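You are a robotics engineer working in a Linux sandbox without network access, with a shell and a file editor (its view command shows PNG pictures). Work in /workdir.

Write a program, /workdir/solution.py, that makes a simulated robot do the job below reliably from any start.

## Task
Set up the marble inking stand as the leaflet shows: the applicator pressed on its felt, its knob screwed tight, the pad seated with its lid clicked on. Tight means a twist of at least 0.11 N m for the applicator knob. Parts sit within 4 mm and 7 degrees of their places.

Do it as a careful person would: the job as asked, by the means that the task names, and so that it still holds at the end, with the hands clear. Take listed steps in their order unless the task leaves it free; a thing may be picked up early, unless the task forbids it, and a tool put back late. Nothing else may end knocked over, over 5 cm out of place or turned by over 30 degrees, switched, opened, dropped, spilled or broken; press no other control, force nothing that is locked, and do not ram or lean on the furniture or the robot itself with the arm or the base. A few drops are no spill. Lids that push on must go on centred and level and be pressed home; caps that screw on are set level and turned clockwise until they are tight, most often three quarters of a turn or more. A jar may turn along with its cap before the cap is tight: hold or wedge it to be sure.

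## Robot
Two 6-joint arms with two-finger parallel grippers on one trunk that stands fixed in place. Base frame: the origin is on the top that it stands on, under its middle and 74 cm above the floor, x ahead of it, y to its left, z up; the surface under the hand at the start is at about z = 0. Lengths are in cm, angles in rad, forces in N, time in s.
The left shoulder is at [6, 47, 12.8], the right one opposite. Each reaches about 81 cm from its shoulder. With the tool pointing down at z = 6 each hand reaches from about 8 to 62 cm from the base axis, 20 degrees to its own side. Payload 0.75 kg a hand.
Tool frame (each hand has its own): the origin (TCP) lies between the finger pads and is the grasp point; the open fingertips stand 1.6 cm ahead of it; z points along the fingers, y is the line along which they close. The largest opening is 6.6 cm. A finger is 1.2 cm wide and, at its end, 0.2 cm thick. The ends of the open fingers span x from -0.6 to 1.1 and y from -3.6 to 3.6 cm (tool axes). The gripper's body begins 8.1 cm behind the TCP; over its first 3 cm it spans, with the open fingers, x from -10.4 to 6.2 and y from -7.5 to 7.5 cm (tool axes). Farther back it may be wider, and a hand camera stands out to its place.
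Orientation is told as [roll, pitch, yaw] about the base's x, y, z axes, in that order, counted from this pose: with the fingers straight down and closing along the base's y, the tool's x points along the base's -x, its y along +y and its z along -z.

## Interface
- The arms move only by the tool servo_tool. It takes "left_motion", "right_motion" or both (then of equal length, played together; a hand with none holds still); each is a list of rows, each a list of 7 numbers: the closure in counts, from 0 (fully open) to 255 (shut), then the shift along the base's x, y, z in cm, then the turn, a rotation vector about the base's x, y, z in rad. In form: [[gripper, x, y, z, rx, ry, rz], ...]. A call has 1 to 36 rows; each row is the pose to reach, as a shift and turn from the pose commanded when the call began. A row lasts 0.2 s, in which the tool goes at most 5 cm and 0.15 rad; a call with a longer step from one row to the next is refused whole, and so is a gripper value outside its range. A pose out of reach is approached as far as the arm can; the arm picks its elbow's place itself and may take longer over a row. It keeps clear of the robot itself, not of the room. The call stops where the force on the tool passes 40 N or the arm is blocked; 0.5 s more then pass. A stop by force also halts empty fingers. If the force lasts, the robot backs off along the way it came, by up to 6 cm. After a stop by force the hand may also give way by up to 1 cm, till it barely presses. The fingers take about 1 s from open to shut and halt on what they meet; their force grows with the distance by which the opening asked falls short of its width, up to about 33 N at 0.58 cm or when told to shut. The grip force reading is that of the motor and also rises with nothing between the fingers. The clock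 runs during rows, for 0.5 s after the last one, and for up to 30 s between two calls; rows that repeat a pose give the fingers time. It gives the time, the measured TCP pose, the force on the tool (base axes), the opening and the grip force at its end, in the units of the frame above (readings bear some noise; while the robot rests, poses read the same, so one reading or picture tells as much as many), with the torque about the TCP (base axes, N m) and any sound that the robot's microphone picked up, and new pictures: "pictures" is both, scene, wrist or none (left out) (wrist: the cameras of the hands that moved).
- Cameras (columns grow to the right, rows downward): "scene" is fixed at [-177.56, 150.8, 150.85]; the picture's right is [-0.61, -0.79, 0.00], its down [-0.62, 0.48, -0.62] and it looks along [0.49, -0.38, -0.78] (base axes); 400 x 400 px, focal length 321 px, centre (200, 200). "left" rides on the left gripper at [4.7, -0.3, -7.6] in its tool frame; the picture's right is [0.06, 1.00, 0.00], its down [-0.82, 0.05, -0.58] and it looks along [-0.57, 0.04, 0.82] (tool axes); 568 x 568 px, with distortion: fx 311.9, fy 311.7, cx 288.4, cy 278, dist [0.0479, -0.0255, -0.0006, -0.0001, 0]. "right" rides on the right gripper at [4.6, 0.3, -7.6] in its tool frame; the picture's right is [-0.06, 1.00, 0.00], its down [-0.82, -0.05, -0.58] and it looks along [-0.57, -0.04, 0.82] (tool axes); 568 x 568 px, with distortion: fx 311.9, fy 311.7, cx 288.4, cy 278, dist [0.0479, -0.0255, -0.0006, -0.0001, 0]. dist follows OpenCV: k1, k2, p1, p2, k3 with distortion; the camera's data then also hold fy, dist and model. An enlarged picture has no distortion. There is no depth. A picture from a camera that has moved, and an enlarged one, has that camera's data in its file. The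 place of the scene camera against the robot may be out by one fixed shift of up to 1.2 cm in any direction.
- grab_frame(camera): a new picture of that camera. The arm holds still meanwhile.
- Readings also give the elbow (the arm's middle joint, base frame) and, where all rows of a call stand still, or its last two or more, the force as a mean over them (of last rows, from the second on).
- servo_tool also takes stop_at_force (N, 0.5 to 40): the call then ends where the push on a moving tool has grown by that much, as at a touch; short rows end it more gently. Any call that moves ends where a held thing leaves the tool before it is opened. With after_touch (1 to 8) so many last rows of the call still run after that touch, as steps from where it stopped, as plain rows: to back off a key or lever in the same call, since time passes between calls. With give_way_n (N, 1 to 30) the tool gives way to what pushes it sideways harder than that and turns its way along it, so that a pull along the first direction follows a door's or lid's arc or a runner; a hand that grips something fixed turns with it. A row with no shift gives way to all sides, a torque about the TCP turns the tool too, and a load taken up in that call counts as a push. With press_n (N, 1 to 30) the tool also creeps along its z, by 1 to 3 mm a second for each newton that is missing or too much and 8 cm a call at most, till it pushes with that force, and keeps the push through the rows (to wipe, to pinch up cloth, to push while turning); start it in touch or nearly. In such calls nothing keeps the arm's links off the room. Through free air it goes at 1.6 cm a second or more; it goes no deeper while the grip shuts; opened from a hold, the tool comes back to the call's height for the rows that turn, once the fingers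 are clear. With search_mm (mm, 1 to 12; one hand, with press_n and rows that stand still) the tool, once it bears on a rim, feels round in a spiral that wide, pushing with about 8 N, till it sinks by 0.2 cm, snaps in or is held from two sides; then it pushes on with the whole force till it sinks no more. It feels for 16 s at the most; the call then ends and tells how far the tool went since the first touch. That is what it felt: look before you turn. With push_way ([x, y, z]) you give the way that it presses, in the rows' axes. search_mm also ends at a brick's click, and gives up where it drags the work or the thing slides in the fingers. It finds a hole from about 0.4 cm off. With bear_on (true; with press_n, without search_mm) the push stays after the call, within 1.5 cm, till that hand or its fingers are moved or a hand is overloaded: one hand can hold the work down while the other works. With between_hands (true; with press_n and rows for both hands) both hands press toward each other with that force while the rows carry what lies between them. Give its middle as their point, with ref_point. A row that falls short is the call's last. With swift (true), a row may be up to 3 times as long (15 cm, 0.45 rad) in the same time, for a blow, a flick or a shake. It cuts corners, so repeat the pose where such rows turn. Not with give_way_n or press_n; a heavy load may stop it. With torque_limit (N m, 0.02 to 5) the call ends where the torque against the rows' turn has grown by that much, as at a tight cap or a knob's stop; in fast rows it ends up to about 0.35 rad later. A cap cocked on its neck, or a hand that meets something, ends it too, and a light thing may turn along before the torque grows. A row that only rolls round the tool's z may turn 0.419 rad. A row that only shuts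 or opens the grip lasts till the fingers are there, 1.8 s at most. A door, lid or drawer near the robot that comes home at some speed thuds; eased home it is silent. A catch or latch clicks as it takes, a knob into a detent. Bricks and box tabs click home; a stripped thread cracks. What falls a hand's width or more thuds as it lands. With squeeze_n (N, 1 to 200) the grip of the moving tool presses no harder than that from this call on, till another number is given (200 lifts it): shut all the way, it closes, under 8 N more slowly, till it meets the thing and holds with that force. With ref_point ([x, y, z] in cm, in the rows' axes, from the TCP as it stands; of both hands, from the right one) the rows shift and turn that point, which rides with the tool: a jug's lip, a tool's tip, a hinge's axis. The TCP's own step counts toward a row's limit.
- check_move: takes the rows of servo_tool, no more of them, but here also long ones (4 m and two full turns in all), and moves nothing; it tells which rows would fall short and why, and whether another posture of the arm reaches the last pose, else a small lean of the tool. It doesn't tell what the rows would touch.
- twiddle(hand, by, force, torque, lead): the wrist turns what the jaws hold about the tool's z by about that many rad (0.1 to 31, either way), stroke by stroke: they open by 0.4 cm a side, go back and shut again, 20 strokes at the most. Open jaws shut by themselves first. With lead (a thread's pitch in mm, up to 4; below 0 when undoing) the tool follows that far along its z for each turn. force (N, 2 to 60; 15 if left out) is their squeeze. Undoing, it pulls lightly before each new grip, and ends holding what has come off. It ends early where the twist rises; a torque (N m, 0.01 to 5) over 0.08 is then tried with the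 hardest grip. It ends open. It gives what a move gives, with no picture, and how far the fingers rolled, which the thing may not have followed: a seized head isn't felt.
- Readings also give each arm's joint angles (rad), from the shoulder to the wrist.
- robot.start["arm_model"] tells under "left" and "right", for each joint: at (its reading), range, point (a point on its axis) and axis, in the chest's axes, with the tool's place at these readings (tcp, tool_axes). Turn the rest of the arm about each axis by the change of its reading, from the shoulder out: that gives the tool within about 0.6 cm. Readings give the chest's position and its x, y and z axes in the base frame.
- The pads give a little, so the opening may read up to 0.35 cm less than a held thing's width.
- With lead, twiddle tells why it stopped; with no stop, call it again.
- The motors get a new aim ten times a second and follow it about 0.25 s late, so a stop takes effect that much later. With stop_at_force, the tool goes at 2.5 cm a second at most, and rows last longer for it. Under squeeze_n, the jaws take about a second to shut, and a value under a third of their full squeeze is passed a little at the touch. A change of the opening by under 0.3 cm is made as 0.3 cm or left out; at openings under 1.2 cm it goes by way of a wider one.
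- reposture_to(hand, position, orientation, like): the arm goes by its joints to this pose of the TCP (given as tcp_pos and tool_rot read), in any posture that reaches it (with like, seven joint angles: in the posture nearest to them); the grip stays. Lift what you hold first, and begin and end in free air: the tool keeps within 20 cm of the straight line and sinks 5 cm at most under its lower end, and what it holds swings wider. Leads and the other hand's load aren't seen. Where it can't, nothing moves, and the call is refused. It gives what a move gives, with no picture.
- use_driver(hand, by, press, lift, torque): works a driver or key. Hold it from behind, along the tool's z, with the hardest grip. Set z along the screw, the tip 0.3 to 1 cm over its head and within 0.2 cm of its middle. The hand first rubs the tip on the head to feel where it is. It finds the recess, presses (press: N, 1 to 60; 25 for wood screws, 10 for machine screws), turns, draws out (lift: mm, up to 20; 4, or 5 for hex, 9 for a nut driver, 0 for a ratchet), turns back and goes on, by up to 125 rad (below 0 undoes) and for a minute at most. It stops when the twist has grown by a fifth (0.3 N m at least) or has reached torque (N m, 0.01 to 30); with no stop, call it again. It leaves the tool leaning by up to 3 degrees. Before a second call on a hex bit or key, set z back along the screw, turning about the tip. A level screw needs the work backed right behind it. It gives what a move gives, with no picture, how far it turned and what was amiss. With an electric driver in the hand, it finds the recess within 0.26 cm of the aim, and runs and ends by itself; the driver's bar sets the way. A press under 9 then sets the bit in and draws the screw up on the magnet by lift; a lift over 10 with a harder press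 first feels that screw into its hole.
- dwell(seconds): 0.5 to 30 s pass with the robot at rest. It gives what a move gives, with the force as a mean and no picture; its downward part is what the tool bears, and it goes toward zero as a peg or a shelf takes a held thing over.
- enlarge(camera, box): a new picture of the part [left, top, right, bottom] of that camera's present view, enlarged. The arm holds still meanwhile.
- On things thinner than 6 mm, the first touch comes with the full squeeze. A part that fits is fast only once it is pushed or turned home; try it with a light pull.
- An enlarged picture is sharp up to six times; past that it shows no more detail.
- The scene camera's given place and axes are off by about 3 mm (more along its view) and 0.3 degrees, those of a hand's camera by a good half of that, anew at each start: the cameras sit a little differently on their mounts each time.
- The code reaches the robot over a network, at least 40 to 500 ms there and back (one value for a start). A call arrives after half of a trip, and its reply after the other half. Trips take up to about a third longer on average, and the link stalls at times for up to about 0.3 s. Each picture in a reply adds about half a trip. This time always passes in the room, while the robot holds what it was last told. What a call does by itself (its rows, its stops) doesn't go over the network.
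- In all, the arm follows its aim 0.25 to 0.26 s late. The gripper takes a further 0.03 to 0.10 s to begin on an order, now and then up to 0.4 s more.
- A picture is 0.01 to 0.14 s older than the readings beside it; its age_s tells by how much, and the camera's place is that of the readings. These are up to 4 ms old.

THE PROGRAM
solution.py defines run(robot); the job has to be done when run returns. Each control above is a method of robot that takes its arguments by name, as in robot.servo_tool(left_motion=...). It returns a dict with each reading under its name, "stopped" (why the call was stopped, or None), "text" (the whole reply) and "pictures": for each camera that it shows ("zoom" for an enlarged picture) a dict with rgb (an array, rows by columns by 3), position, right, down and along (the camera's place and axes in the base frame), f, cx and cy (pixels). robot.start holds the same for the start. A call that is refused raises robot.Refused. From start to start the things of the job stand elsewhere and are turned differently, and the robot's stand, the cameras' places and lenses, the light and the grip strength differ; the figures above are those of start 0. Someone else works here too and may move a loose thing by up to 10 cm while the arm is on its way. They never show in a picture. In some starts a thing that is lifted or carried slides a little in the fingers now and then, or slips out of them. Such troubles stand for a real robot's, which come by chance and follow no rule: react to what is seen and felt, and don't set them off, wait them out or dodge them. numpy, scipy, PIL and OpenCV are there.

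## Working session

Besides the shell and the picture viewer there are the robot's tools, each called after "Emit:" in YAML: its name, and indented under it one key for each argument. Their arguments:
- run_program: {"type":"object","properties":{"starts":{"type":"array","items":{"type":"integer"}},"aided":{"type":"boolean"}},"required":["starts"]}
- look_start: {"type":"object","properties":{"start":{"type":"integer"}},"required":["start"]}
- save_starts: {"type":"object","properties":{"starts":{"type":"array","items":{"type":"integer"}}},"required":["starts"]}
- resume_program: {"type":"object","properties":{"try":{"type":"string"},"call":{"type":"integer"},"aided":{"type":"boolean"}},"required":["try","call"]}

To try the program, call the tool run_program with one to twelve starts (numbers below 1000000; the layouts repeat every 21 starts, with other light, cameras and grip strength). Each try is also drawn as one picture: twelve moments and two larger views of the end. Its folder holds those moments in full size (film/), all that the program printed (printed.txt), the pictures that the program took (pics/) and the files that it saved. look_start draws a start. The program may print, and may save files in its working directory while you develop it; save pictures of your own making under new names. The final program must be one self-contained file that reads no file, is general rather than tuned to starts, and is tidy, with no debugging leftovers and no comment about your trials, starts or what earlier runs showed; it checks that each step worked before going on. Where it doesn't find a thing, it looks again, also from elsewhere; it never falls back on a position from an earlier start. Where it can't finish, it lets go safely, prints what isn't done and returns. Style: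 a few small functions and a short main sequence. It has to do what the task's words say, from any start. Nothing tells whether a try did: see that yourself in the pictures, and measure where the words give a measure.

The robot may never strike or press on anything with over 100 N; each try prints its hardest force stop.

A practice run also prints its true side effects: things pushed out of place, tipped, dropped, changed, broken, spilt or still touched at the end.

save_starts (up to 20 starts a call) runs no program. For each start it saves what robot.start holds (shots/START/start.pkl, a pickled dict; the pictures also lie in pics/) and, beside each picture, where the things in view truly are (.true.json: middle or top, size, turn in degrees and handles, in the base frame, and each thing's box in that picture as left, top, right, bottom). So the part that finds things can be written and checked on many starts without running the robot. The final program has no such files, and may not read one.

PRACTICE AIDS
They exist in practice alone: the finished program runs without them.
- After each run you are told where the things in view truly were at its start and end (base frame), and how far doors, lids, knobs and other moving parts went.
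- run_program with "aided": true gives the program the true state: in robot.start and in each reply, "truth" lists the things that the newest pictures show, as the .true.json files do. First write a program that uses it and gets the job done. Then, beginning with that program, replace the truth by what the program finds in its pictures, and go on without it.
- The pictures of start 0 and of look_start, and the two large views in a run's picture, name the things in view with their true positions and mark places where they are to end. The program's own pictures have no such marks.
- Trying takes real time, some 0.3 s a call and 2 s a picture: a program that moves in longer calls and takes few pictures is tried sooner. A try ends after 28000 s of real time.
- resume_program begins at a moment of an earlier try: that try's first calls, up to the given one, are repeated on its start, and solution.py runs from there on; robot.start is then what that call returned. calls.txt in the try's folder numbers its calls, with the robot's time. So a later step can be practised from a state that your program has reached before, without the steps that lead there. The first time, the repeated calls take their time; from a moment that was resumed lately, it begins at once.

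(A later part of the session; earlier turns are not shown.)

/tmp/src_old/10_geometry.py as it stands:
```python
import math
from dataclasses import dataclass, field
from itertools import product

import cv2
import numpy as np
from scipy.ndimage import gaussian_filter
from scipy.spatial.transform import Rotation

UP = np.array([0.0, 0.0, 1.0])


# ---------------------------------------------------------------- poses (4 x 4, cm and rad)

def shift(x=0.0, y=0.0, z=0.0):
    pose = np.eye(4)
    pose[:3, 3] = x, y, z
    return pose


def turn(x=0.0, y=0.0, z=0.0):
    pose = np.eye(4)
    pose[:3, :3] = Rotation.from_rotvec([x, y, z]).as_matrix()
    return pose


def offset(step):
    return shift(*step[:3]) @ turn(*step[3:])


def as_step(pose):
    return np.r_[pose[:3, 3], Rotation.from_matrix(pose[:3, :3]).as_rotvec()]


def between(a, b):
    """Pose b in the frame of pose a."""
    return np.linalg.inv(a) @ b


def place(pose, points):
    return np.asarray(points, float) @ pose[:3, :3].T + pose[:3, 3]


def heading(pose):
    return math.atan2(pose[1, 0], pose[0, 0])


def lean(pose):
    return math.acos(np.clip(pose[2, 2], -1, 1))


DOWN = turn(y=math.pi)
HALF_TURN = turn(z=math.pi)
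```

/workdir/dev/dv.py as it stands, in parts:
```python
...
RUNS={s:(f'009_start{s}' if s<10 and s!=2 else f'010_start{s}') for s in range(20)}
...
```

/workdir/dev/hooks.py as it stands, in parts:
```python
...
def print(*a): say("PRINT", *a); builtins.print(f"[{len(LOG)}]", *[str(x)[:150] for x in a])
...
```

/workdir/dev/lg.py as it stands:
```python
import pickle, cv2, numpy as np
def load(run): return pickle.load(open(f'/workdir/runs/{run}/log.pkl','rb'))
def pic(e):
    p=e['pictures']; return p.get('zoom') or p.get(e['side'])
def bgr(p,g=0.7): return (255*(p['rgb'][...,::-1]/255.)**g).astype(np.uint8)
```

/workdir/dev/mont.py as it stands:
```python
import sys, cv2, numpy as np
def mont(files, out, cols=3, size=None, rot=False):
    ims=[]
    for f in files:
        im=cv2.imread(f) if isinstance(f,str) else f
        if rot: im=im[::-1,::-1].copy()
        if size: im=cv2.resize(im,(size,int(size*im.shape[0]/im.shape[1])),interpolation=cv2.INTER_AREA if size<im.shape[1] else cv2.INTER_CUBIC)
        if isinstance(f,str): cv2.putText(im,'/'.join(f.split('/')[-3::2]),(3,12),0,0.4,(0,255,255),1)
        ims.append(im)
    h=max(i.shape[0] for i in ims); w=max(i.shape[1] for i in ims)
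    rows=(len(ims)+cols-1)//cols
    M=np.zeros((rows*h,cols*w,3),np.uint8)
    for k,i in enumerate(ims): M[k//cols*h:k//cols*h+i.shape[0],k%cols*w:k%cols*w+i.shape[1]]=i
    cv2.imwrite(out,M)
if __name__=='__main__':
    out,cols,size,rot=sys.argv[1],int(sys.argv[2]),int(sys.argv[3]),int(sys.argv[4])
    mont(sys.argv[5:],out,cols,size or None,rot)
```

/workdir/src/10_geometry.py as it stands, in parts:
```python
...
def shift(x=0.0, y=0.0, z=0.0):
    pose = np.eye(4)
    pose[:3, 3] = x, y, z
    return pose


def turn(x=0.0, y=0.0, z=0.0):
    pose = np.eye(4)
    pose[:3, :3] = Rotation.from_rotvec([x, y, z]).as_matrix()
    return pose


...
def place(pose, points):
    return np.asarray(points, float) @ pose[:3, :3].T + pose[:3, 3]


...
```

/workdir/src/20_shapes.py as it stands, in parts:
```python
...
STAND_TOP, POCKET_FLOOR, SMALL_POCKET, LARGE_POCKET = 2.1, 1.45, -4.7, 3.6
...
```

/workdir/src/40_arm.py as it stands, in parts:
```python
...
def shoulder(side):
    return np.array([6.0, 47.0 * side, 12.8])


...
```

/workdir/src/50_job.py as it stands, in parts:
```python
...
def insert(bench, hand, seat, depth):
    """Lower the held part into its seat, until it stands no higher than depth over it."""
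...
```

```bash
cd /workdir; cat > /tmp/k5.py <<'E'
import sys; sys.path.insert(0,'/workdir/dev')
from dv import *
import collections
base={'t','chest position','chest axes'}
for s in (0,1,2,4,5,9):
    for e in load(f'021_start{s}'):
        if e['call']!='servo_tool': continue
        for l in e['text'].split('\n'):
            k=l.split(':')[0]
            if k in base or k.startswith(('left_','right_')) or 'allow a turn' in k: continue
            print(s,e['n'],len(list(e['args'].values())[0]),l[:230])
E
python3 /tmp/k5.py
cat > /tmp/k6.py <<'E'
import sys; sys.path.insert(0,'/workdir/dev')
from dv import *
for s,r in RUNS.items():
    T={t['name']:t for e in load(r) if e['tag']=='survey' for t in e['truth']}
    st=T['marble inking stand']; S=shift(*st['centre'][:2],0)@turn(z=math.radians(st['yaw'])); side=1 if T['applicator knob']['centre'][1]>0 else -1
    d=lambda x,sd: round(float(np.linalg.norm((place(S,[x,0,0])-shoulder(sd))[:2])),1)
    print(s,'small',d(SMALL_POCKET,side),'large by same',d(LARGE_POCKET,side),'large by other',d(LARGE_POCKET,-side))
for z in (4,8,12,14,18): print(z, round(math.sqrt(58.7**2-(z+7.2)**2),1), round(math.sqrt(60.4**2-(z+7.2)**2),1))
E
python3 /tmp/k6.py
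```

```text
0 140 13 left hand out of reach, approached as far as the arm can: row 7 (row 7: joint 6 at its end (1 is at the shoulder); short by 0.7 cm and 0.017 rad)
0 142 11 left hand out of reach, approached as far as the arm can: row 9 (row 9: joint 6 at its end (1 is at the shoulder); short by 0.7 cm and 0.017 rad)
0 238 28 stopped in row 28 (left hand): the torque grew by the amount asked; the commanded pose is now the measured one
0 271 25 stopped in row 2 (right hand): the torque grew by the amount asked; the commanded pose is now the measured one
0 381 12 heard: snap
1 525 13 left hand out of reach, approached as far as the arm can: row 2 (row 2: joint 6 at its end (1 is at the shoulder); short by 1.1 cm and 0.087 rad)
1 527 14 left hand out of reach, approached as far as the arm can: row 1 (row 1: joint 6 at its end (1 is at the shoulder); short by 0.6 cm and 0.07 rad)
1 529 13 left hand out of reach, approached as far as the arm can: row 1 (row 1: joint 6 at its end (1 is at the shoulder); short by 0.7 cm and 0.087 rad)
1 531 13 left hand out of reach, approached as far as the arm can: row 1 (row 1: joint 6 at its end (1 is at the shoulder); short by 0.5 cm and 0.07 rad)
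1 565 13 left hand out of reach, approached as far as the arm can: row 3 (row 3: joint 6 at its end (1 is at the shoulder); short by 1.0 cm and 0.105 rad)
1 567 12 left hand out of reach, approached as far as the arm can: row 1 (row 1: joint 6 at its end (1 is at the shoulder); short by 0.5 cm and 0.035 rad)
1 569 11 left hand out of reach, approached as far as the arm can: row 1 (row 1: joint 6 at its end (1 is at the shoulder); short by 0.7 cm and 0.052 rad)
2 33 8 left hand out of reach, approached as far as the arm can: row 7 (row 7: the arm is stretched; short by 0.5 cm and 0.0 rad)
2 39 16 left hand out of reach, approached as far as the arm can: row 1 (row 1: joint 2, 3 at its end (1 is at the shoulder); short by 0.9 cm and 0.0 rad)
2 41 11 left hand out of reach, approached as far as the arm can: row 8 (row 8: the arm is stretched; short by 1.3 cm and 0.0 rad)
2 77 5 stopped in row 5 (left hand): the held thing left the tool; the commanded pose is now the measured one
2 281 36 stopped in row 35 (left hand): the torque grew by the amount asked; the commanded pose is now the measured one
2 387 12 heard: snap
4 103 13 stops so far: 1, the hardest at 42 N
4 103 13 stopped in row 13 (left hand): the force on the tool passed its limit at 42 N (the readings are from after the stop); the commanded pose is now the measured one
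4 104 2 stops so far: 1, the hardest at 42 N
4 105 3 stops so far: 1, the hardest at 42 N
4 106 8 stops so far: 1, the hardest at 42 N
4 107 3 stops so far: 1, the hardest at 42 N
4 108 36 stops so far: 1, the hardest at 42 N
4 109 1 stops so far: 1, the hardest at 42 N
4 111 36 stops so far: 1, the hardest at 42 N
4 112 3 stops so far: 1, the hardest at 42 N
4 114 18 stops so far: 1, the hardest at 42 N
4 115 11 stops so far: 1, the hardest at 42 N
4 117 3 stops so far: 1, the hardest at 42 N
4 118 12 stops so far: 1, the hardest at 42 N
4 120 11 stops so far: 1, the hardest at 42 N
4 122 13 stops so far: 2, the hardest at 45 N
4 122 13 stopped in row 13 (left hand): the force on the tool passed its limit at 45 N (the readings are from after the stop); the commanded pose is now the measured one
4 123 2 stops so far: 2, the hardest at 45 N
4 124 3 stops so far: 2, the hardest at 45 N
4 125 8 stops so far: 2, the hardest at 45 N
4 126 3 stops so far: 2, the hardest at 45 N
4 127 35 stops so far: 2, the hardest at 45 N
4 129 36 stops so far: 2, the hardest at 45 N
4 130 2 stops so far: 2, the hardest at 45 N
4 132 18 stops so far: 2, the hardest at 45 N
4 133 11 stops so far: 2, the hardest at 45 N
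4 135 3 stops so far: 2, the hardest at 45 N
4 136 12 stops so far: 2, the hardest at 45 N
4 138 11 stops so far: 2, the hardest at 45 N
4 140 13 stops so far: 2, the hardest at 45 N
4 142 3 stops so far: 2, the hardest at 45 N
4 143 5 stops so far: 2, the hardest at 45 N
4 145 36 stops so far: 2, the hardest at 45 N
4 146 12 stops so far: 2, the hardest at 45 N
4 148 12 stops so far: 2, the hardest at 45 N
4 151 13 stops so far: 2, the hardest at 45 N
4 154 14 stops so far: 2, the hardest at 45 N
4 156 13 stops so far: 2, the hardest at 45 N
4 157 2 stops so far: 2, the hardest at 45 N
4 158 3 stops so far: 2, the hardest at 45 N
4 159 9 stops so far: 2, the hardest at 45 N
4 160 3 stops so far: 2, the hardest at 45 N
4 161 36 stops so far: 2, the hardest at 45 N
4 162 11 stops so far: 2, the hardest at 45 N
4 164 22 stops so far: 2, the hardest at 45 N
4 165 11 stops so far: 2, the hardest at 45 N
4 167 3 stops so far: 2, the hardest at 45 N
4 168 11 stops so far: 2, the hardest at 45 N
4 170 11 stops so far: 2, the hardest at 45 N
4 172 14 stops so far: 2, the hardest at 45 N
4 174 3 stops so far: 2, the hardest at 45 N
4 175 5 stops so far: 2, the hardest at 45 N
4 177 29 stops so far: 2, the hardest at 45 N
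4 178 6 stops so far: 2, the hardest at 45 N
4 180 14 stops so far: 2, the hardest at 45 N
4 182 8 stops so far: 2, the hardest at 45 N
4 184 14 stops so far: 2, the hardest at 45 N
4 186 3 stops so far: 2, the hardest at 45 N
4 188 25 stops so far: 2, the hardest at 45 N
4 189 3 stops so far: 2, the hardest at 45 N
4 190 33 stops so far: 2, the hardest at 45 N
4 191 11 stops so far: 2, the hardest at 45 N
4 192 3 stops so far: 2, the hardest at 45 N
4 193 25 stops so far: 2, the hardest at 45 N
4 194 3 stops so far: 2, the hardest at 45 N
4 195 32 stops so far: 2, the hardest at 45 N
4 196 11 stops so far: 2, the hardest at 45 N
4 197 3 stops so far: 2, the hardest at 45 N
4 198 25 stops so far: 2, the hardest at 45 N
4 199 3 stops so far: 2, the hardest at 45 N
4 200 32 stops so far: 2, the hardest at 45 N
4 201 11 stops so far: 2, the hardest at 45 N
4 202 3 stops so far: 2, the hardest at 45 N
4 203 25 stops so far: 2, the hardest at 45 N
4 204 3 stops so far: 2, the hardest at 45 N
4 205 32 stops so far: 2, the hardest at 45 N
4 206 11 stops so far: 2, the hardest at 45 N
4 207 3 stops so far: 2, the hardest at 45 N
4 208 25 stops so far: 2, the hardest at 45 N
4 209 3 stops so far: 2, the hardest at 45 N
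4 210 32 stops so far: 2, the hardest at 45 N
4 211 11 stops so far: 2, the hardest at 45 N
4 212 3 stops so far: 2, the hardest at 45 N
4 213 25 stops so far: 2, the hardest at 45 N
4 214 3 stops so far: 2, the hardest at 45 N
4 215 32 stops so far: 2, the hardest at 45 N
4 216 11 stops so far: 2, the hardest at 45 N
4 217 3 stops so far: 2, the hardest at 45 N
4 218 25 stops so far: 2, the hardest at 45 N
4 219 3 stops so far: 2, the hardest at 45 N
4 220 32 stops so far: 2, the hardest at 45 N
4 221 11 stops so far: 2, the hardest at 45 N
4 222 3 stops so far: 2, the hardest at 45 N
4 223 25 stops so far: 2, the hardest at 45 N
4 224 3 stops so far: 2, the hardest at 45 N
4 225 32 stops so far: 2, the hardest at 45 N
4 226 11 stops so far: 2, the hardest at 45 N
4 227 3 stops so far: 2, the hardest at 45 N
4 228 25 stops so far: 2, the hardest at 45 N
4 229 3 stops so far: 2, the hardest at 45 N
4 230 32 stops so far: 2, the hardest at 45 N
4 231 11 stops so far: 2, the hardest at 45 N
4 232 3 stops so far: 2, the hardest at 45 N
4 233 25 stops so far: 2, the hardest at 45 N
4 234 3 stops so far: 2, the hardest at 45 N
4 235 32 stops so far: 2, the hardest at 45 N
4 236 11 stops so far: 2, the hardest at 45 N
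4 237 3 stops so far: 2, the hardest at 45 N
4 238 25 stops so far: 2, the hardest at 45 N
4 239 3 stops so far: 2, the hardest at 45 N
4 240 32 stops so far: 2, the hardest at 45 N
4 241 11 stops so far: 2, the hardest at 45 N
4 242 3 stops so far: 2, the hardest at 45 N
4 243 25 stops so far: 2, the hardest at 45 N
4 243 25 stopped in row 4 (left hand): the torque grew by the amount asked; the commanded pose is now the measured one
4 244 1 stops so far: 2, the hardest at 45 N
4 245 1 stops so far: 2, the hardest at 45 N
4 246 1 stops so far: 2, the hardest at 45 N
4 247 1 stops so far: 2, the hardest at 45 N
4 248 1 stops so far: 2, the hardest at 45 N
4 249 1 stops so far: 2, the hardest at 45 N
4 250 1 stops so far: 2, the hardest at 45 N
4 251 1 stops so far: 2, the hardest at 45 N
4 252 1 stops so far: 2, the hardest at 45 N
4 253 1 stops so far: 2, the hardest at 45 N
4 254 1 stops so far: 2, the hardest at 45 N
4 255 1 stops so far: 2, the hardest at 45 N
4 256 1 stops so far: 2, the hardest at 45 N
4 257 1 stops so far: 2, the hardest at 45 N
4 258 3 stops so far: 2, the hardest at 45 N
4 259 8 stops so far: 2, the hardest at 45 N
4 260 3 stops so far: 2, the hardest at 45 N
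4 262 34 stops so far: 2, the hardest at 45 N
4 263 33 stops so far: 2, the hardest at 45 N
4 265 34 stops so far: 2, the hardest at 45 N
4 267 10 stops so far: 2, the hardest at 45 N
4 268 11 stops so far: 2, the hardest at 45 N
4 270 3 stops so far: 2, the hardest at 45 N
4 271 11 stops so far: 2, the hardest at 45 N
4 273 11 stops so far: 2, the hardest at 45 N
4 275 14 stops so far: 2, the hardest at 45 N
4 277 3 stops so far: 2, the hardest at 45 N
4 278 5 stops so far: 2, the hardest at 45 N
4 280 36 stops so far: 2, the hardest at 45 N
4 281 11 stops so far: 2, the hardest at 45 N
4 282 3 stops so far: 2, the hardest at 45 N
4 284 12 stops so far: 2, the hardest at 45 N
4 286 5 stops so far: 2, the hardest at 45 N
4 288 11 stops so far: 2, the hardest at 45 N
4 290 5 stops so far: 2, the hardest at 45 N
4 292 11 stops so far: 2, the hardest at 45 N
4 294 4 stops so far: 2, the hardest at 45 N
4 296 2 stops so far: 2, the hardest at 45 N
4 297 2 stops so far: 2, the hardest at 45 N
4 298 3 stops so far: 2, the hardest at 45 N
4 299 9 stops so far: 2, the hardest at 45 N
4 300 3 stops so far: 2, the hardest at 45 N
4 302 32 stops so far: 2, the hardest at 45 N
4 304 12 stops so far: 2, the hardest at 45 N
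4 305 11 stops so far: 2, the hardest at 45 N
4 307 3 stops so far: 2, the hardest at 45 N
4 308 11 stops so far: 2, the hardest at 45 N
4 310 11 stops so far: 2, the hardest at 45 N
4 312 13 stops so far: 2, the hardest at 45 N
4 314 3 stops so far: 2, the hardest at 45 N
4 315 5 stops so far: 2, the hardest at 45 N
4 317 24 stops so far: 2, the hardest at 45 N
4 318 3 stops so far: 2, the hardest at 45 N
4 320 12 stops so far: 2, the hardest at 45 N
4 322 5 stops so far: 2, the hardest at 45 N
4 324 11 stops so far: 2, the hardest at 45 N
4 326 4 stops so far: 2, the hardest at 45 N
4 328 12 heard: snap
4 328 12 stops so far: 2, the hardest at 45 N
4 329 2 stops so far: 2, the hardest at 45 N
4 330 2 stops so far: 2, the hardest at 45 N
4 331 2 stops so far: 2, the hardest at 45 N
4 332 2 stops so far: 2, the hardest at 45 N
4 333 3 stops so far: 2, the hardest at 45 N
4 334 8 stops so far: 2, the hardest at 45 N
4 335 3 stops so far: 2, the hardest at 45 N
4 337 4 stops so far: 2, the hardest at 45 N
4 338 36 stops so far: 2, the hardest at 45 N
4 339 10 stops so far: 2, the hardest at 45 N
5 30 8 left hand out of reach, approached as far as the arm can: row 5 (row 5: the arm is stretched; short by 0.4 cm and 0.0 rad)
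5 34 10 left hand out of reach, approached as far as the arm can: row 9 (row 9: the arm is stretched; short by 1.4 cm and 0.0 rad)
5 38 11 left hand out of reach, approached as far as the arm can: row 10 (row 10: the arm is stretched; short by 1.4 cm and 0.0 rad)
5 42 11 left hand out of reach, approached as far as the arm can: row 10 (row 10: the arm is stretched; short by 1.5 cm and 0.0 rad)
5 46 11 left hand out of reach, approached as far as the arm can: row 10 (row 10: the arm is stretched; short by 1.5 cm and 0.0 rad)
5 50 11 left hand out of reach, approached as far as the arm can: row 10 (row 10: the arm is stretched; short by 1.5 cm and 0.0 rad)
5 54 11 left hand out of reach, approached as far as the arm can: row 10 (row 10: the arm is stretched; short by 1.2 cm and 0.0 rad)
5 58 11 left hand out of reach, approached as far as the arm can: row 10 (row 10: the arm is stretched; short by 1.3 cm and 0.0 rad)
5 62 11 left hand out of reach, approached as far as the arm can: row 10 (row 10: the arm is stretched; short by 1.3 cm and 0.0 rad)
5 66 11 left hand out of reach, approached as far as the arm can: row 10 (row 10: the arm is stretched; short by 1.4 cm and 0.0 rad)
5 70 11 left hand out of reach, approached as far as the arm can: row 10 (row 10: the arm is stretched; short by 1.5 cm and 0.0 rad)
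5 74 11 left hand out of reach, approached as far as the arm can: row 10 (row 10: the arm is stretched; short by 0.9 cm and 0.0 rad)
5 105 8 left hand out of reach, approached as far as the arm can: row 5 (row 5: the arm is stretched; short by 0.6 cm and 0.0 rad)
5 109 10 left hand out of reach, approached as far as the arm can: row 8 (row 8: the arm is stretched; short by 0.4 cm and 0.0 rad)
5 113 11 left hand out of reach, approached as far as the arm can: row 10 (row 10: the arm is stretched; short by 1.4 cm and 0.0 rad)
5 117 11 left hand out of reach, approached as far as the arm can: row 9 (row 9: the arm is stretched; short by 0.5 cm and 0.0 rad)
5 121 11 left hand out of reach, approached as far as the arm can: row 10 (row 10: the arm is stretched; short by 1.5 cm and 0.0 rad)
5 125 11 left hand out of reach, approached as far as the arm can: row 10 (row 10: the arm is stretched; short by 1.5 cm and 0.0 rad)
5 129 11 left hand out of reach, approached as far as the arm can: row 9 (row 9: the arm is stretched; short by 0.4 cm and 0.0 rad)
5 133 11 left hand out of reach, approached as far as the arm can: row 10 (row 10: the arm is stretched; short by 1.5 cm and 0.0 rad)
5 137 11 left hand out of reach, approached as far as the arm can: row 9 (row 9: the arm is stretched; short by 0.4 cm and 0.0 rad)
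5 141 11 left hand out of reach, approached as far as the arm can: row 10 (row 10: the arm is stretched; short by 1.1 cm and 0.0 rad)
5 145 11 left hand out of reach, approached as far as the arm can: row 10 (row 10: the arm is stretched; short by 1.5 cm and 0.0 rad)
5 149 11 left hand out of reach, approached as far as the arm can: row 10 (row 10: the arm is stretched; short by 1.4 cm and 0.0 rad)
5 179 8 left hand out of reach, approached as far as the arm can: row 6 (row 6: the arm is stretched; short by 1.2 cm and 0.0 rad)
5 183 10 left hand out of reach, approached as far as the arm can: row 6 (row 6: the arm is stretched; short by 0.4 cm and 0.0 rad)
5 187 11 left hand out of reach, approached as far as the arm can: row 10 (row 10: the arm is stretched; short by 0.8 cm and 0.0 rad)
5 191 11 left hand out of reach, approached as far as the arm can: row 10 (row 10: the arm is stretched; short by 1.5 cm and 0.0 rad)
5 195 11 left hand out of reach, approached as far as the arm can: row 10 (row 10: the arm is stretched; short by 1.4 cm and 0.0 rad)
5 199 11 left hand out of reach, approached as far as the arm can: row 10 (row 10: the arm is stretched; short by 1.3 cm and 0.0 rad)
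5 203 11 left hand out of reach, approached as far as the arm can: row 10 (row 10: the arm is stretched; short by 1.5 cm and 0.0 rad)
5 207 11 left hand out of reach, approached as far as the arm can: row 10 (row 10: the arm is stretched; short by 1.3 cm and 0.0 rad)
5 211 11 left hand out of reach, approached as far as the arm can: row 10 (row 10: the arm is stretched; short by 1.4 cm and 0.0 rad)
5 215 11 left hand out of reach, approached as far as the arm can: row 10 (row 10: the arm is stretched; short by 1.4 cm and 0.0 rad)
5 219 11 left hand out of reach, approached as far as the arm can: row 10 (row 10: the arm is stretched; short by 1.3 cm and 0.0 rad)
5 223 11 left hand out of reach, approached as far as the arm can: row 10 (row 10: the arm is stretched; short by 1.4 cm and 0.0 rad)
5 229 11 stops so far: 1, the hardest at 46 N
5 229 11 stopped in row 11 (left hand): the force on the tool passed its limit at 46 N (the readings are from after the stop); the commanded pose is now the measured one
5 230 8 stops so far: 1, the hardest at 46 N
5 231 11 stops so far: 1, the hardest at 46 N
5 232 2 stops so far: 1, the hardest at 46 N
5 233 3 stops so far: 1, the hardest at 46 N
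5 234 9 stops so far: 1, the hardest at 46 N
5 235 3 stops so far: 1, the hardest at 46 N
5 236 36 stops so far: 1, the hardest at 46 N
5 238 36 stops so far: 1, the hardest at 46 N
5 239 1 stops so far: 1, the hardest at 46 N
5 241 6 stops so far: 1, the hardest at 46 N
5 242 11 stops so far: 1, the hardest at 46 N
5 244 3 stops so far: 1, the hardest at 46 N
5 245 11 stops so far: 1, the hardest at 46 N
5 247 11 stops so far: 1, the hardest at 46 N
5 249 3 stops so far: 1, the hardest at 46 N
5 250 5 stops so far: 1, the hardest at 46 N
5 252 36 stops so far: 1, the hardest at 46 N
5 253 10 stops so far: 1, the hardest at 46 N
5 254 8 left hand out of reach, approached as far as the arm can: row 6 (row 6: the arm is stretched; short by 1.2 cm and 0.0 rad)
5 254 8 stops so far: 1, the hardest at 46 N
5 256 16 stops so far: 1, the hardest at 46 N
5 258 10 left hand out of reach, approached as far as the arm can: row 8 (row 8: the arm is stretched; short by 0.4 cm and 0.0 rad)
5 258 10 stops so far: 1, the hardest at 46 N
5 260 16 stops so far: 1, the hardest at 46 N
5 262 11 left hand out of reach, approached as far as the arm can: row 10 (row 10: the arm is stretched; short by 1.5 cm and 0.0 rad)
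5 262 11 stops so far: 1, the hardest at 46 N
5 264 16 stops so far: 1, the hardest at 46 N
5 266 11 left hand out of reach, approached as far as the arm can: row 10 (row 10: the arm is stretched; short by 1.2 cm and 0.0 rad)
5 266 11 stops so far: 1, the hardest at 46 N
5 268 16 stops so far: 1, the hardest at 46 N
5 270 11 left hand out of reach, approached as far as the arm can: row 10 (row 10: the arm is stretched; short by 1.6 cm and 0.0 rad)
5 270 11 stops so far: 1, the hardest at 46 N
5 272 16 stops so far: 1, the hardest at 46 N
5 274 11 left hand out of reach, approached as far as the arm can: row 10 (row 10: the arm is stretched; short by 1.4 cm and 0.0 rad)
5 274 11 stops so far: 1, the hardest at 46 N
5 276 16 stops so far: 1, the hardest at 46 N
5 278 11 left hand out of reach, approached as far as the arm can: row 10 (row 10: the arm is stretched; short by 1.3 cm and 0.0 rad)
5 278 11 stops so far: 1, the hardest at 46 N
5 280 16 stops so far: 1, the hardest at 46 N
5 282 11 left hand out of reach, approached as far as the arm can: row 10 (row 10: the arm is stretched; short by 1.4 cm and 0.0 rad)
5 282 11 stops so far: 1, the hardest at 46 N
5 284 16 stops so far: 1, the hardest at 46 N
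5 286 11 left hand out of reach, approached as far as the arm can: row 10 (row 10: the arm is stretched; short by 1.3 cm and 0.0 rad)
5 286 11 stops so far: 1, the hardest at 46 N
5 288 16 stops so far: 1, the hardest at 46 N
5 290 11 left hand out of reach, approached as far as the arm can: row 10 (row 10: the arm is stretched; short by 1.2 cm and 0.0 rad)
5 290 11 stops so far: 1, the hardest at 46 N
5 292 16 stops so far: 1, the hardest at 46 N
5 294 11 left hand out of reach, approached as far as the arm can: row 10 (row 10: the arm is stretched; short by 1.2 cm and 0.0 rad)
5 294 11 stops so far: 1, the hardest at 46 N
5 296 16 stops so far: 1, the hardest at 46 N
5 298 11 left hand out of reach, approached as far as the arm can: row 10 (row 10: the arm is stretched; short by 1.2 cm and 0.0 rad)
5 298 11 stops so far: 1, the hardest at 46 N
5 300 16 stops so far: 1, the hardest at 46 N
5 302 36 stops so far: 1, the hardest at 46 N
5 303 11 stops so far: 1, the hardest at 46 N
5 304 11 stops so far: 1, the hardest at 46 N
5 305 2 stops so far: 1, the hardest at 46 N
5 306 2 stops so far: 1, the hardest at 46 N
5 307 2 stops so far: 1, the hardest at 46 N
5 308 3 stops so far: 1, the hardest at 46 N
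5 309 9 stops so far: 1, the hardest at 46 N
5 310 3 stops so far: 1, the hardest at 46 N
5 311 36 stops so far: 1, the hardest at 46 N
5 313 36 stops so far: 1, the hardest at 46 N
5 314 1 stops so far: 1, the hardest at 46 N
5 316 6 stops so far: 1, the hardest at 46 N
5 317 11 stops so far: 1, the hardest at 46 N
5 319 36 stops so far: 1, the hardest at 46 N
5 320 1 stops so far: 1, the hardest at 46 N
5 322 36 stops so far: 1, the hardest at 46 N
5 323 1 stops so far: 1, the hardest at 46 N
5 325 10 stops so far: 1, the hardest at 46 N
5 327 5 stops so far: 1, the hardest at 46 N
5 328 11 stops so far: 1, the hardest at 46 N
5 330 3 stops so far: 1, the hardest at 46 N
5 331 11 stops so far: 1, the hardest at 46 N
5 333 11 stops so far: 1, the hardest at 46 N
5 335 13 stops so far: 1, the hardest at 46 N
5 337 13 stops so far: 1, the hardest at 46 N
5 339 3 stops so far: 1, the hardest at 46 N
5 340 2 stops so far: 1, the hardest at 46 N
5 341 2 stops so far: 1, the hardest at 46 N
5 342 2 stops so far: 1, the hardest at 46 N
5 343 3 stops so far: 1, the hardest at 46 N
5 344 9 stops so far: 1, the hardest at 46 N
5 345 3 stops so far: 1, the hardest at 46 N
5 346 19 stops so far: 1, the hardest at 46 N
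5 347 4 stops so far: 1, the hardest at 46 N
9 45 8 right hand out of reach, approached as far as the arm can: row 6 (row 6: the arm is stretched; short by 0.4 cm and 0.0 rad)
9 49 10 right hand out of reach, approached as far as the arm can: row 9 (row 9: the arm is stretched; short by 1.3 cm and 0.0 rad)
9 53 11 right hand out of reach, approached as far as the arm can: row 10 (row 10: the arm is stretched; short by 1.0 cm and 0.0 rad)
9 53 11 stopped in row 11 (right hand): the held thing left the tool; the commanded pose is now the measured one
9 55 9 right hand out of reach, approached as far as the arm can: row 2 (row 2: the arm is stretched; short by 0.9 cm and 0.0 rad)
9 100 13 stops so far: 1, the hardest at 47 N
9 100 13 stopped in row 13 (left hand): the force on the tool passed its limit at 47 N (the readings are from after the stop); the commanded pose is now the measured one
9 101 2 stops so far: 1, the hardest at 47 N
9 102 3 stops so far: 1, the hardest at 47 N
9 103 9 stops so far: 1, the hardest at 47 N
9 104 3 stops so far: 1, the hardest at 47 N
9 105 22 stops so far: 1, the hardest at 47 N
9 107 36 stops so far: 1, the hardest at 47 N
9 108 10 stops so far: 1, the hardest at 47 N
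9 110 5 stops so far: 1, the hardest at 47 N
9 111 11 stops so far: 1, the hardest at 47 N
9 113 3 stops so far: 1, the hardest at 47 N
9 114 11 stops so far: 1, the hardest at 47 N
9 116 11 stops so far: 1, the hardest at 47 N
9 118 13 stops so far: 1, the hardest at 47 N
9 120 13 stops so far: 1, the hardest at 47 N
9 122 3 stops so far: 1, the hardest at 47 N
9 123 2 stops so far: 1, the hardest at 47 N
9 124 2 stops so far: 1, the hardest at 47 N
9 125 2 stops so far: 1, the hardest at 47 N
9 126 2 stops so far: 1, the hardest at 47 N
9 127 2 stops so far: 1, the hardest at 47 N
9 128 3 stops so far: 1, the hardest at 47 N
9 129 9 stops so far: 1, the hardest at 47 N
9 130 3 stops so far: 1, the hardest at 47 N
9 131 22 stops so far: 1, the hardest at 47 N
9 133 21 stops so far: 1, the hardest at 47 N
9 135 28 stops so far: 1, the hardest at 47 N
9 136 11 stops so far: 1, the hardest at 47 N
9 138 3 stops so far: 1, the hardest at 47 N
9 139 12 stops so far: 1, the hardest at 47 N
9 141 12 stops so far: 1, the hardest at 47 N
9 143 13 stops so far: 2, the hardest at 52 N
9 143 13 stopped in row 13 (left hand): the force on the tool passed its limit at 52 N (the readings are from after the stop); the commanded pose is now the measured one
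9 144 3 stops so far: 2, the hardest at 52 N
9 145 8 stops so far: 2, the hardest at 52 N
9 146 3 stops so far: 2, the hardest at 52 N
9 147 24 stops so far: 2, the hardest at 52 N
9 149 23 stops so far: 2, the hardest at 52 N
9 151 18 stops so far: 2, the hardest at 52 N
9 153 14 stops so far: 2, the hardest at 52 N
9 154 11 stops so far: 2, the hardest at 52 N
9 156 3 stops so far: 2, the hardest at 52 N
9 157 12 stops so far: 2, the hardest at 52 N
9 159 11 stops so far: 2, the hardest at 52 N
9 161 13 stops so far: 2, the hardest at 52 N
9 163 13 stops so far: 3, the hardest at 52 N
9 163 13 stopped in row 13 (left hand): the force on the tool passed its limit at 41 N (the readings are from after the stop); the commanded pose is now the measured one
9 164 2 stops so far: 3, the hardest at 52 N
9 165 3 stops so far: 3, the hardest at 52 N
9 166 8 stops so far: 3, the hardest at 52 N
9 167 3 stops so far: 3, the hardest at 52 N
9 168 36 stops so far: 3, the hardest at 52 N
9 169 8 stops so far: 3, the hardest at 52 N
9 170 4 stops so far: 3, the hardest at 52 N
0 small 49.1 large by same 48.9 large by other 51.8
1 small 44.8 large by same 52.6 large by other 46.2
2 small 51.8 large by same 54.1 large by other 42.4
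3 small 47.8 large by same 52.5 large by other 44.5
4 small 48.5 large by same 48.1 large by other 52.0
5 small 54.7 large by same 49.3 large by other 48.1
6 small 44.9 large by same 44.9 large by other 57.2
7 small 49.1 large by same 53.4 large by other 45.3
8 small 42.0 large by same 46.1 large by other 53.4
9 small 53.0 large by same 48.0 large by other 49.6
10 small 44.8 large by same 47.5 large by other 49.1
11 small 50.5 large by same 46.9 large by other 52.1
12 small 46.4 large by same 54.5 large by other 42.0
13 small 45.1 large by same 47.4 large by other 49.6
14 small 49.3 large by same 51.1 large by other 49.4
15 small 54.1 large by same 46.7 large by other 54.1
16 small 52.7 large by same 49.4 large by other 52.0
17 small 46.0 large by same 51.9 large by other 44.4
18 small 50.9 large by same 47.3 large by other 51.7
19 small 43.9 large by same 49.8 large by other 48.5
4 57.6 59.4
8 56.7 58.5
12 55.5 57.3
14 54.7 56.6
18 53.0 54.9
```

```bash
cd /workdir; wc -l src/*.py dev/*.py
```

```text
   55 src/10_geometry.py
   58 src/20_shapes.py
  234 src/30_vision.py
  163 src/40_arm.py
  459 src/50_job.py
   80 dev/base.py
    8 dev/build.py
   27 dev/dv.py
   96 dev/fit0.py
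  106 dev/hooks.py
    5 dev/lg.py
   17 dev/mont.py
   27 dev/show.py
 1335 total
```

```bash
cd /workdir; cat src/10_geometry.py src/20_shapes.py
```

```text
import math
from contextlib import suppress
from dataclasses import dataclass, field
from itertools import groupby, product

import cv2
import numpy as np
from scipy.ndimage import gaussian_filter, maximum_filter1d
from scipy.spatial.transform import Rotation

UP = np.array([0.0, 0.0, 1.0])


# ---------------------------------------------------------------- poses (4 x 4, cm and rad)

def shift(x=0.0, y=0.0, z=0.0):
    pose = np.eye(4)
    pose[:3, 3] = x, y, z
    return pose


def turn(x=0.0, y=0.0, z=0.0):
    pose = np.eye(4)
    pose[:3, :3] = Rotation.from_rotvec([x, y, z]).as_matrix()
    return pose


def offset(step):
    return shift(*step[:3]) @ turn(*step[3:])


def as_step(pose):
    return np.r_[pose[:3, 3], Rotation.from_matrix(pose[:3, :3]).as_rotvec()]


def between(a, b):
    """Pose b in the frame of pose a."""
    return np.linalg.inv(a) @ b


def place(pose, points):
    return np.asarray(points, float) @ pose[:3, :3].T + pose[:3, 3]


def heading(pose):
    return math.atan2(pose[1, 0], pose[0, 0])


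def lean(pose):
    return math.acos(np.clip(pose[2, 2], -1, 1))


DOWN = turn(y=math.pi)
HALF_TURN = turn(z=math.pi)



# ---------------------------------------------------------------- the things, as convex pieces

# Weights on log R, G, B that make a piece stand out from the table.
WHITE, DARK, WOOD, STEEL = (0, 0.2, 0.8), (-0.3, -0.7, 0), (2.2, -2.4, 0), (-1.5, 0, 1.5)


def slab(length, width, low, high, x=0.0, bevel=0.0):
    corners = np.array(list(product((-1, 1), repeat=3)), float)
    half = np.array([length, width, high - low]) / 2 - bevel
    rounding = np.array([d for d in product((0, 1), repeat=3) if any(d)], float)
    rounding *= bevel / np.linalg.norm(rounding, axis=1, keepdims=True)
    return (corners[:, None] * (half + rounding)).reshape(-1, 3) + [x, 0, (low + high) / 2]


def turned(*profile):
    angles = np.linspace(0, 2 * math.pi, 40, endpoint=False)
    return np.array([[r * math.cos(a), r * math.sin(a), z] for r, z in profile for a in angles])


@dataclass(eq=False)
class Shape:
    """Solid pieces that give the outline, and marks on top of them; z = 0 is the underside."""
    name: str
    tone: tuple
    size: tuple
    pieces: list
    marks: list = field(default_factory=list)


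STAND_TOP, POCKET_FLOOR, SMALL_POCKET, LARGE_POCKET = 2.1, 1.45, -4.7, 3.6
BLOCK_TOP, STUD_TOP, PAD_SHOULDER, LID_TOP = 2.0, 2.95, 1.35, 1.3
KNOB_MIDDLE, KNOB_HEAD, KNOB_TOP = 2.1, 2.7, 3.8

STAND = Shape("stand", WHITE, (17.6, 9.6, STAND_TOP),
              [np.vstack([turned((0.8, STAND_TOP)) + [8 * a, 4 * b, 0] for a in (-1, 1) for b in (-1, 1)])],
              [(slab(5.76, 3.76, STAND_TOP, STAND_TOP, SMALL_POCKET), DARK),
               (slab(7.76, 5.36, STAND_TOP, STAND_TOP, LARGE_POCKET), DARK)])
FELT = Shape("felt", WHITE, (5.4, 3.4, 0.3), [slab(5.4, 3.4, 0, 0.3, bevel=0.1)])
BLOCK = Shape("block", WOOD, (5.6, 3.6, BLOCK_TOP), [slab(5.6, 3.6, 0, BLOCK_TOP, bevel=0.08)],
              [(turned((0.3, BLOCK_TOP), (0.3, STUD_TOP)), STEEL)])
PAD = Shape("pad", DARK, (7.6, 5.2, 2.3),
            [slab(7.6, 5.2, 0, PAD_SHOULDER, bevel=0.12), slab(7.2, 4.8, 1, 1.9, bevel=0.08),
             slab(6.4, 4.0, 1, 2.3, bevel=0.12)])
LID = Shape("lid", DARK, (7.6, 5.2, LID_TOP), [slab(7.6, 5.2, 0, LID_TOP, bevel=0.04)],
            [(slab(5.3, 4.25, LID_TOP, LID_TOP, 0.67), WHITE)])
KNOB = Shape("knob", WOOD, (3.5, 2.7, 2.8),
             [turned((0.98, 0), (1.0, 0.3), (0.77, 0.8)), turned((0.77, 0.8), (0.77, 1.38)),
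              turned((0.77, 1.38), (1.09, 1.75), (1.3, 2.07), (1.39, 2.45), (1.4, 2.7), (1.36, 3.1), (1.2, 3.5),
                     (0.95, KNOB_TOP))])
ON_ITS_SIDE = shift(z=1.4) @ turn(y=math.pi / 2) @ shift(z=-KNOB_MIDDLE)


def finger(width, side):
    """Tip corners (near and far from the camera) and a point up each of their edges, in the tool frame."""
    points = np.array([[0.94, 0, 1.58], [-0.11, 0, 1.58], [1.57, 2.3, -2.4], [-1.81, 0.47, -2.97]])
    return (points + [0, width / 2, 0]) * [1, side, 1]
```

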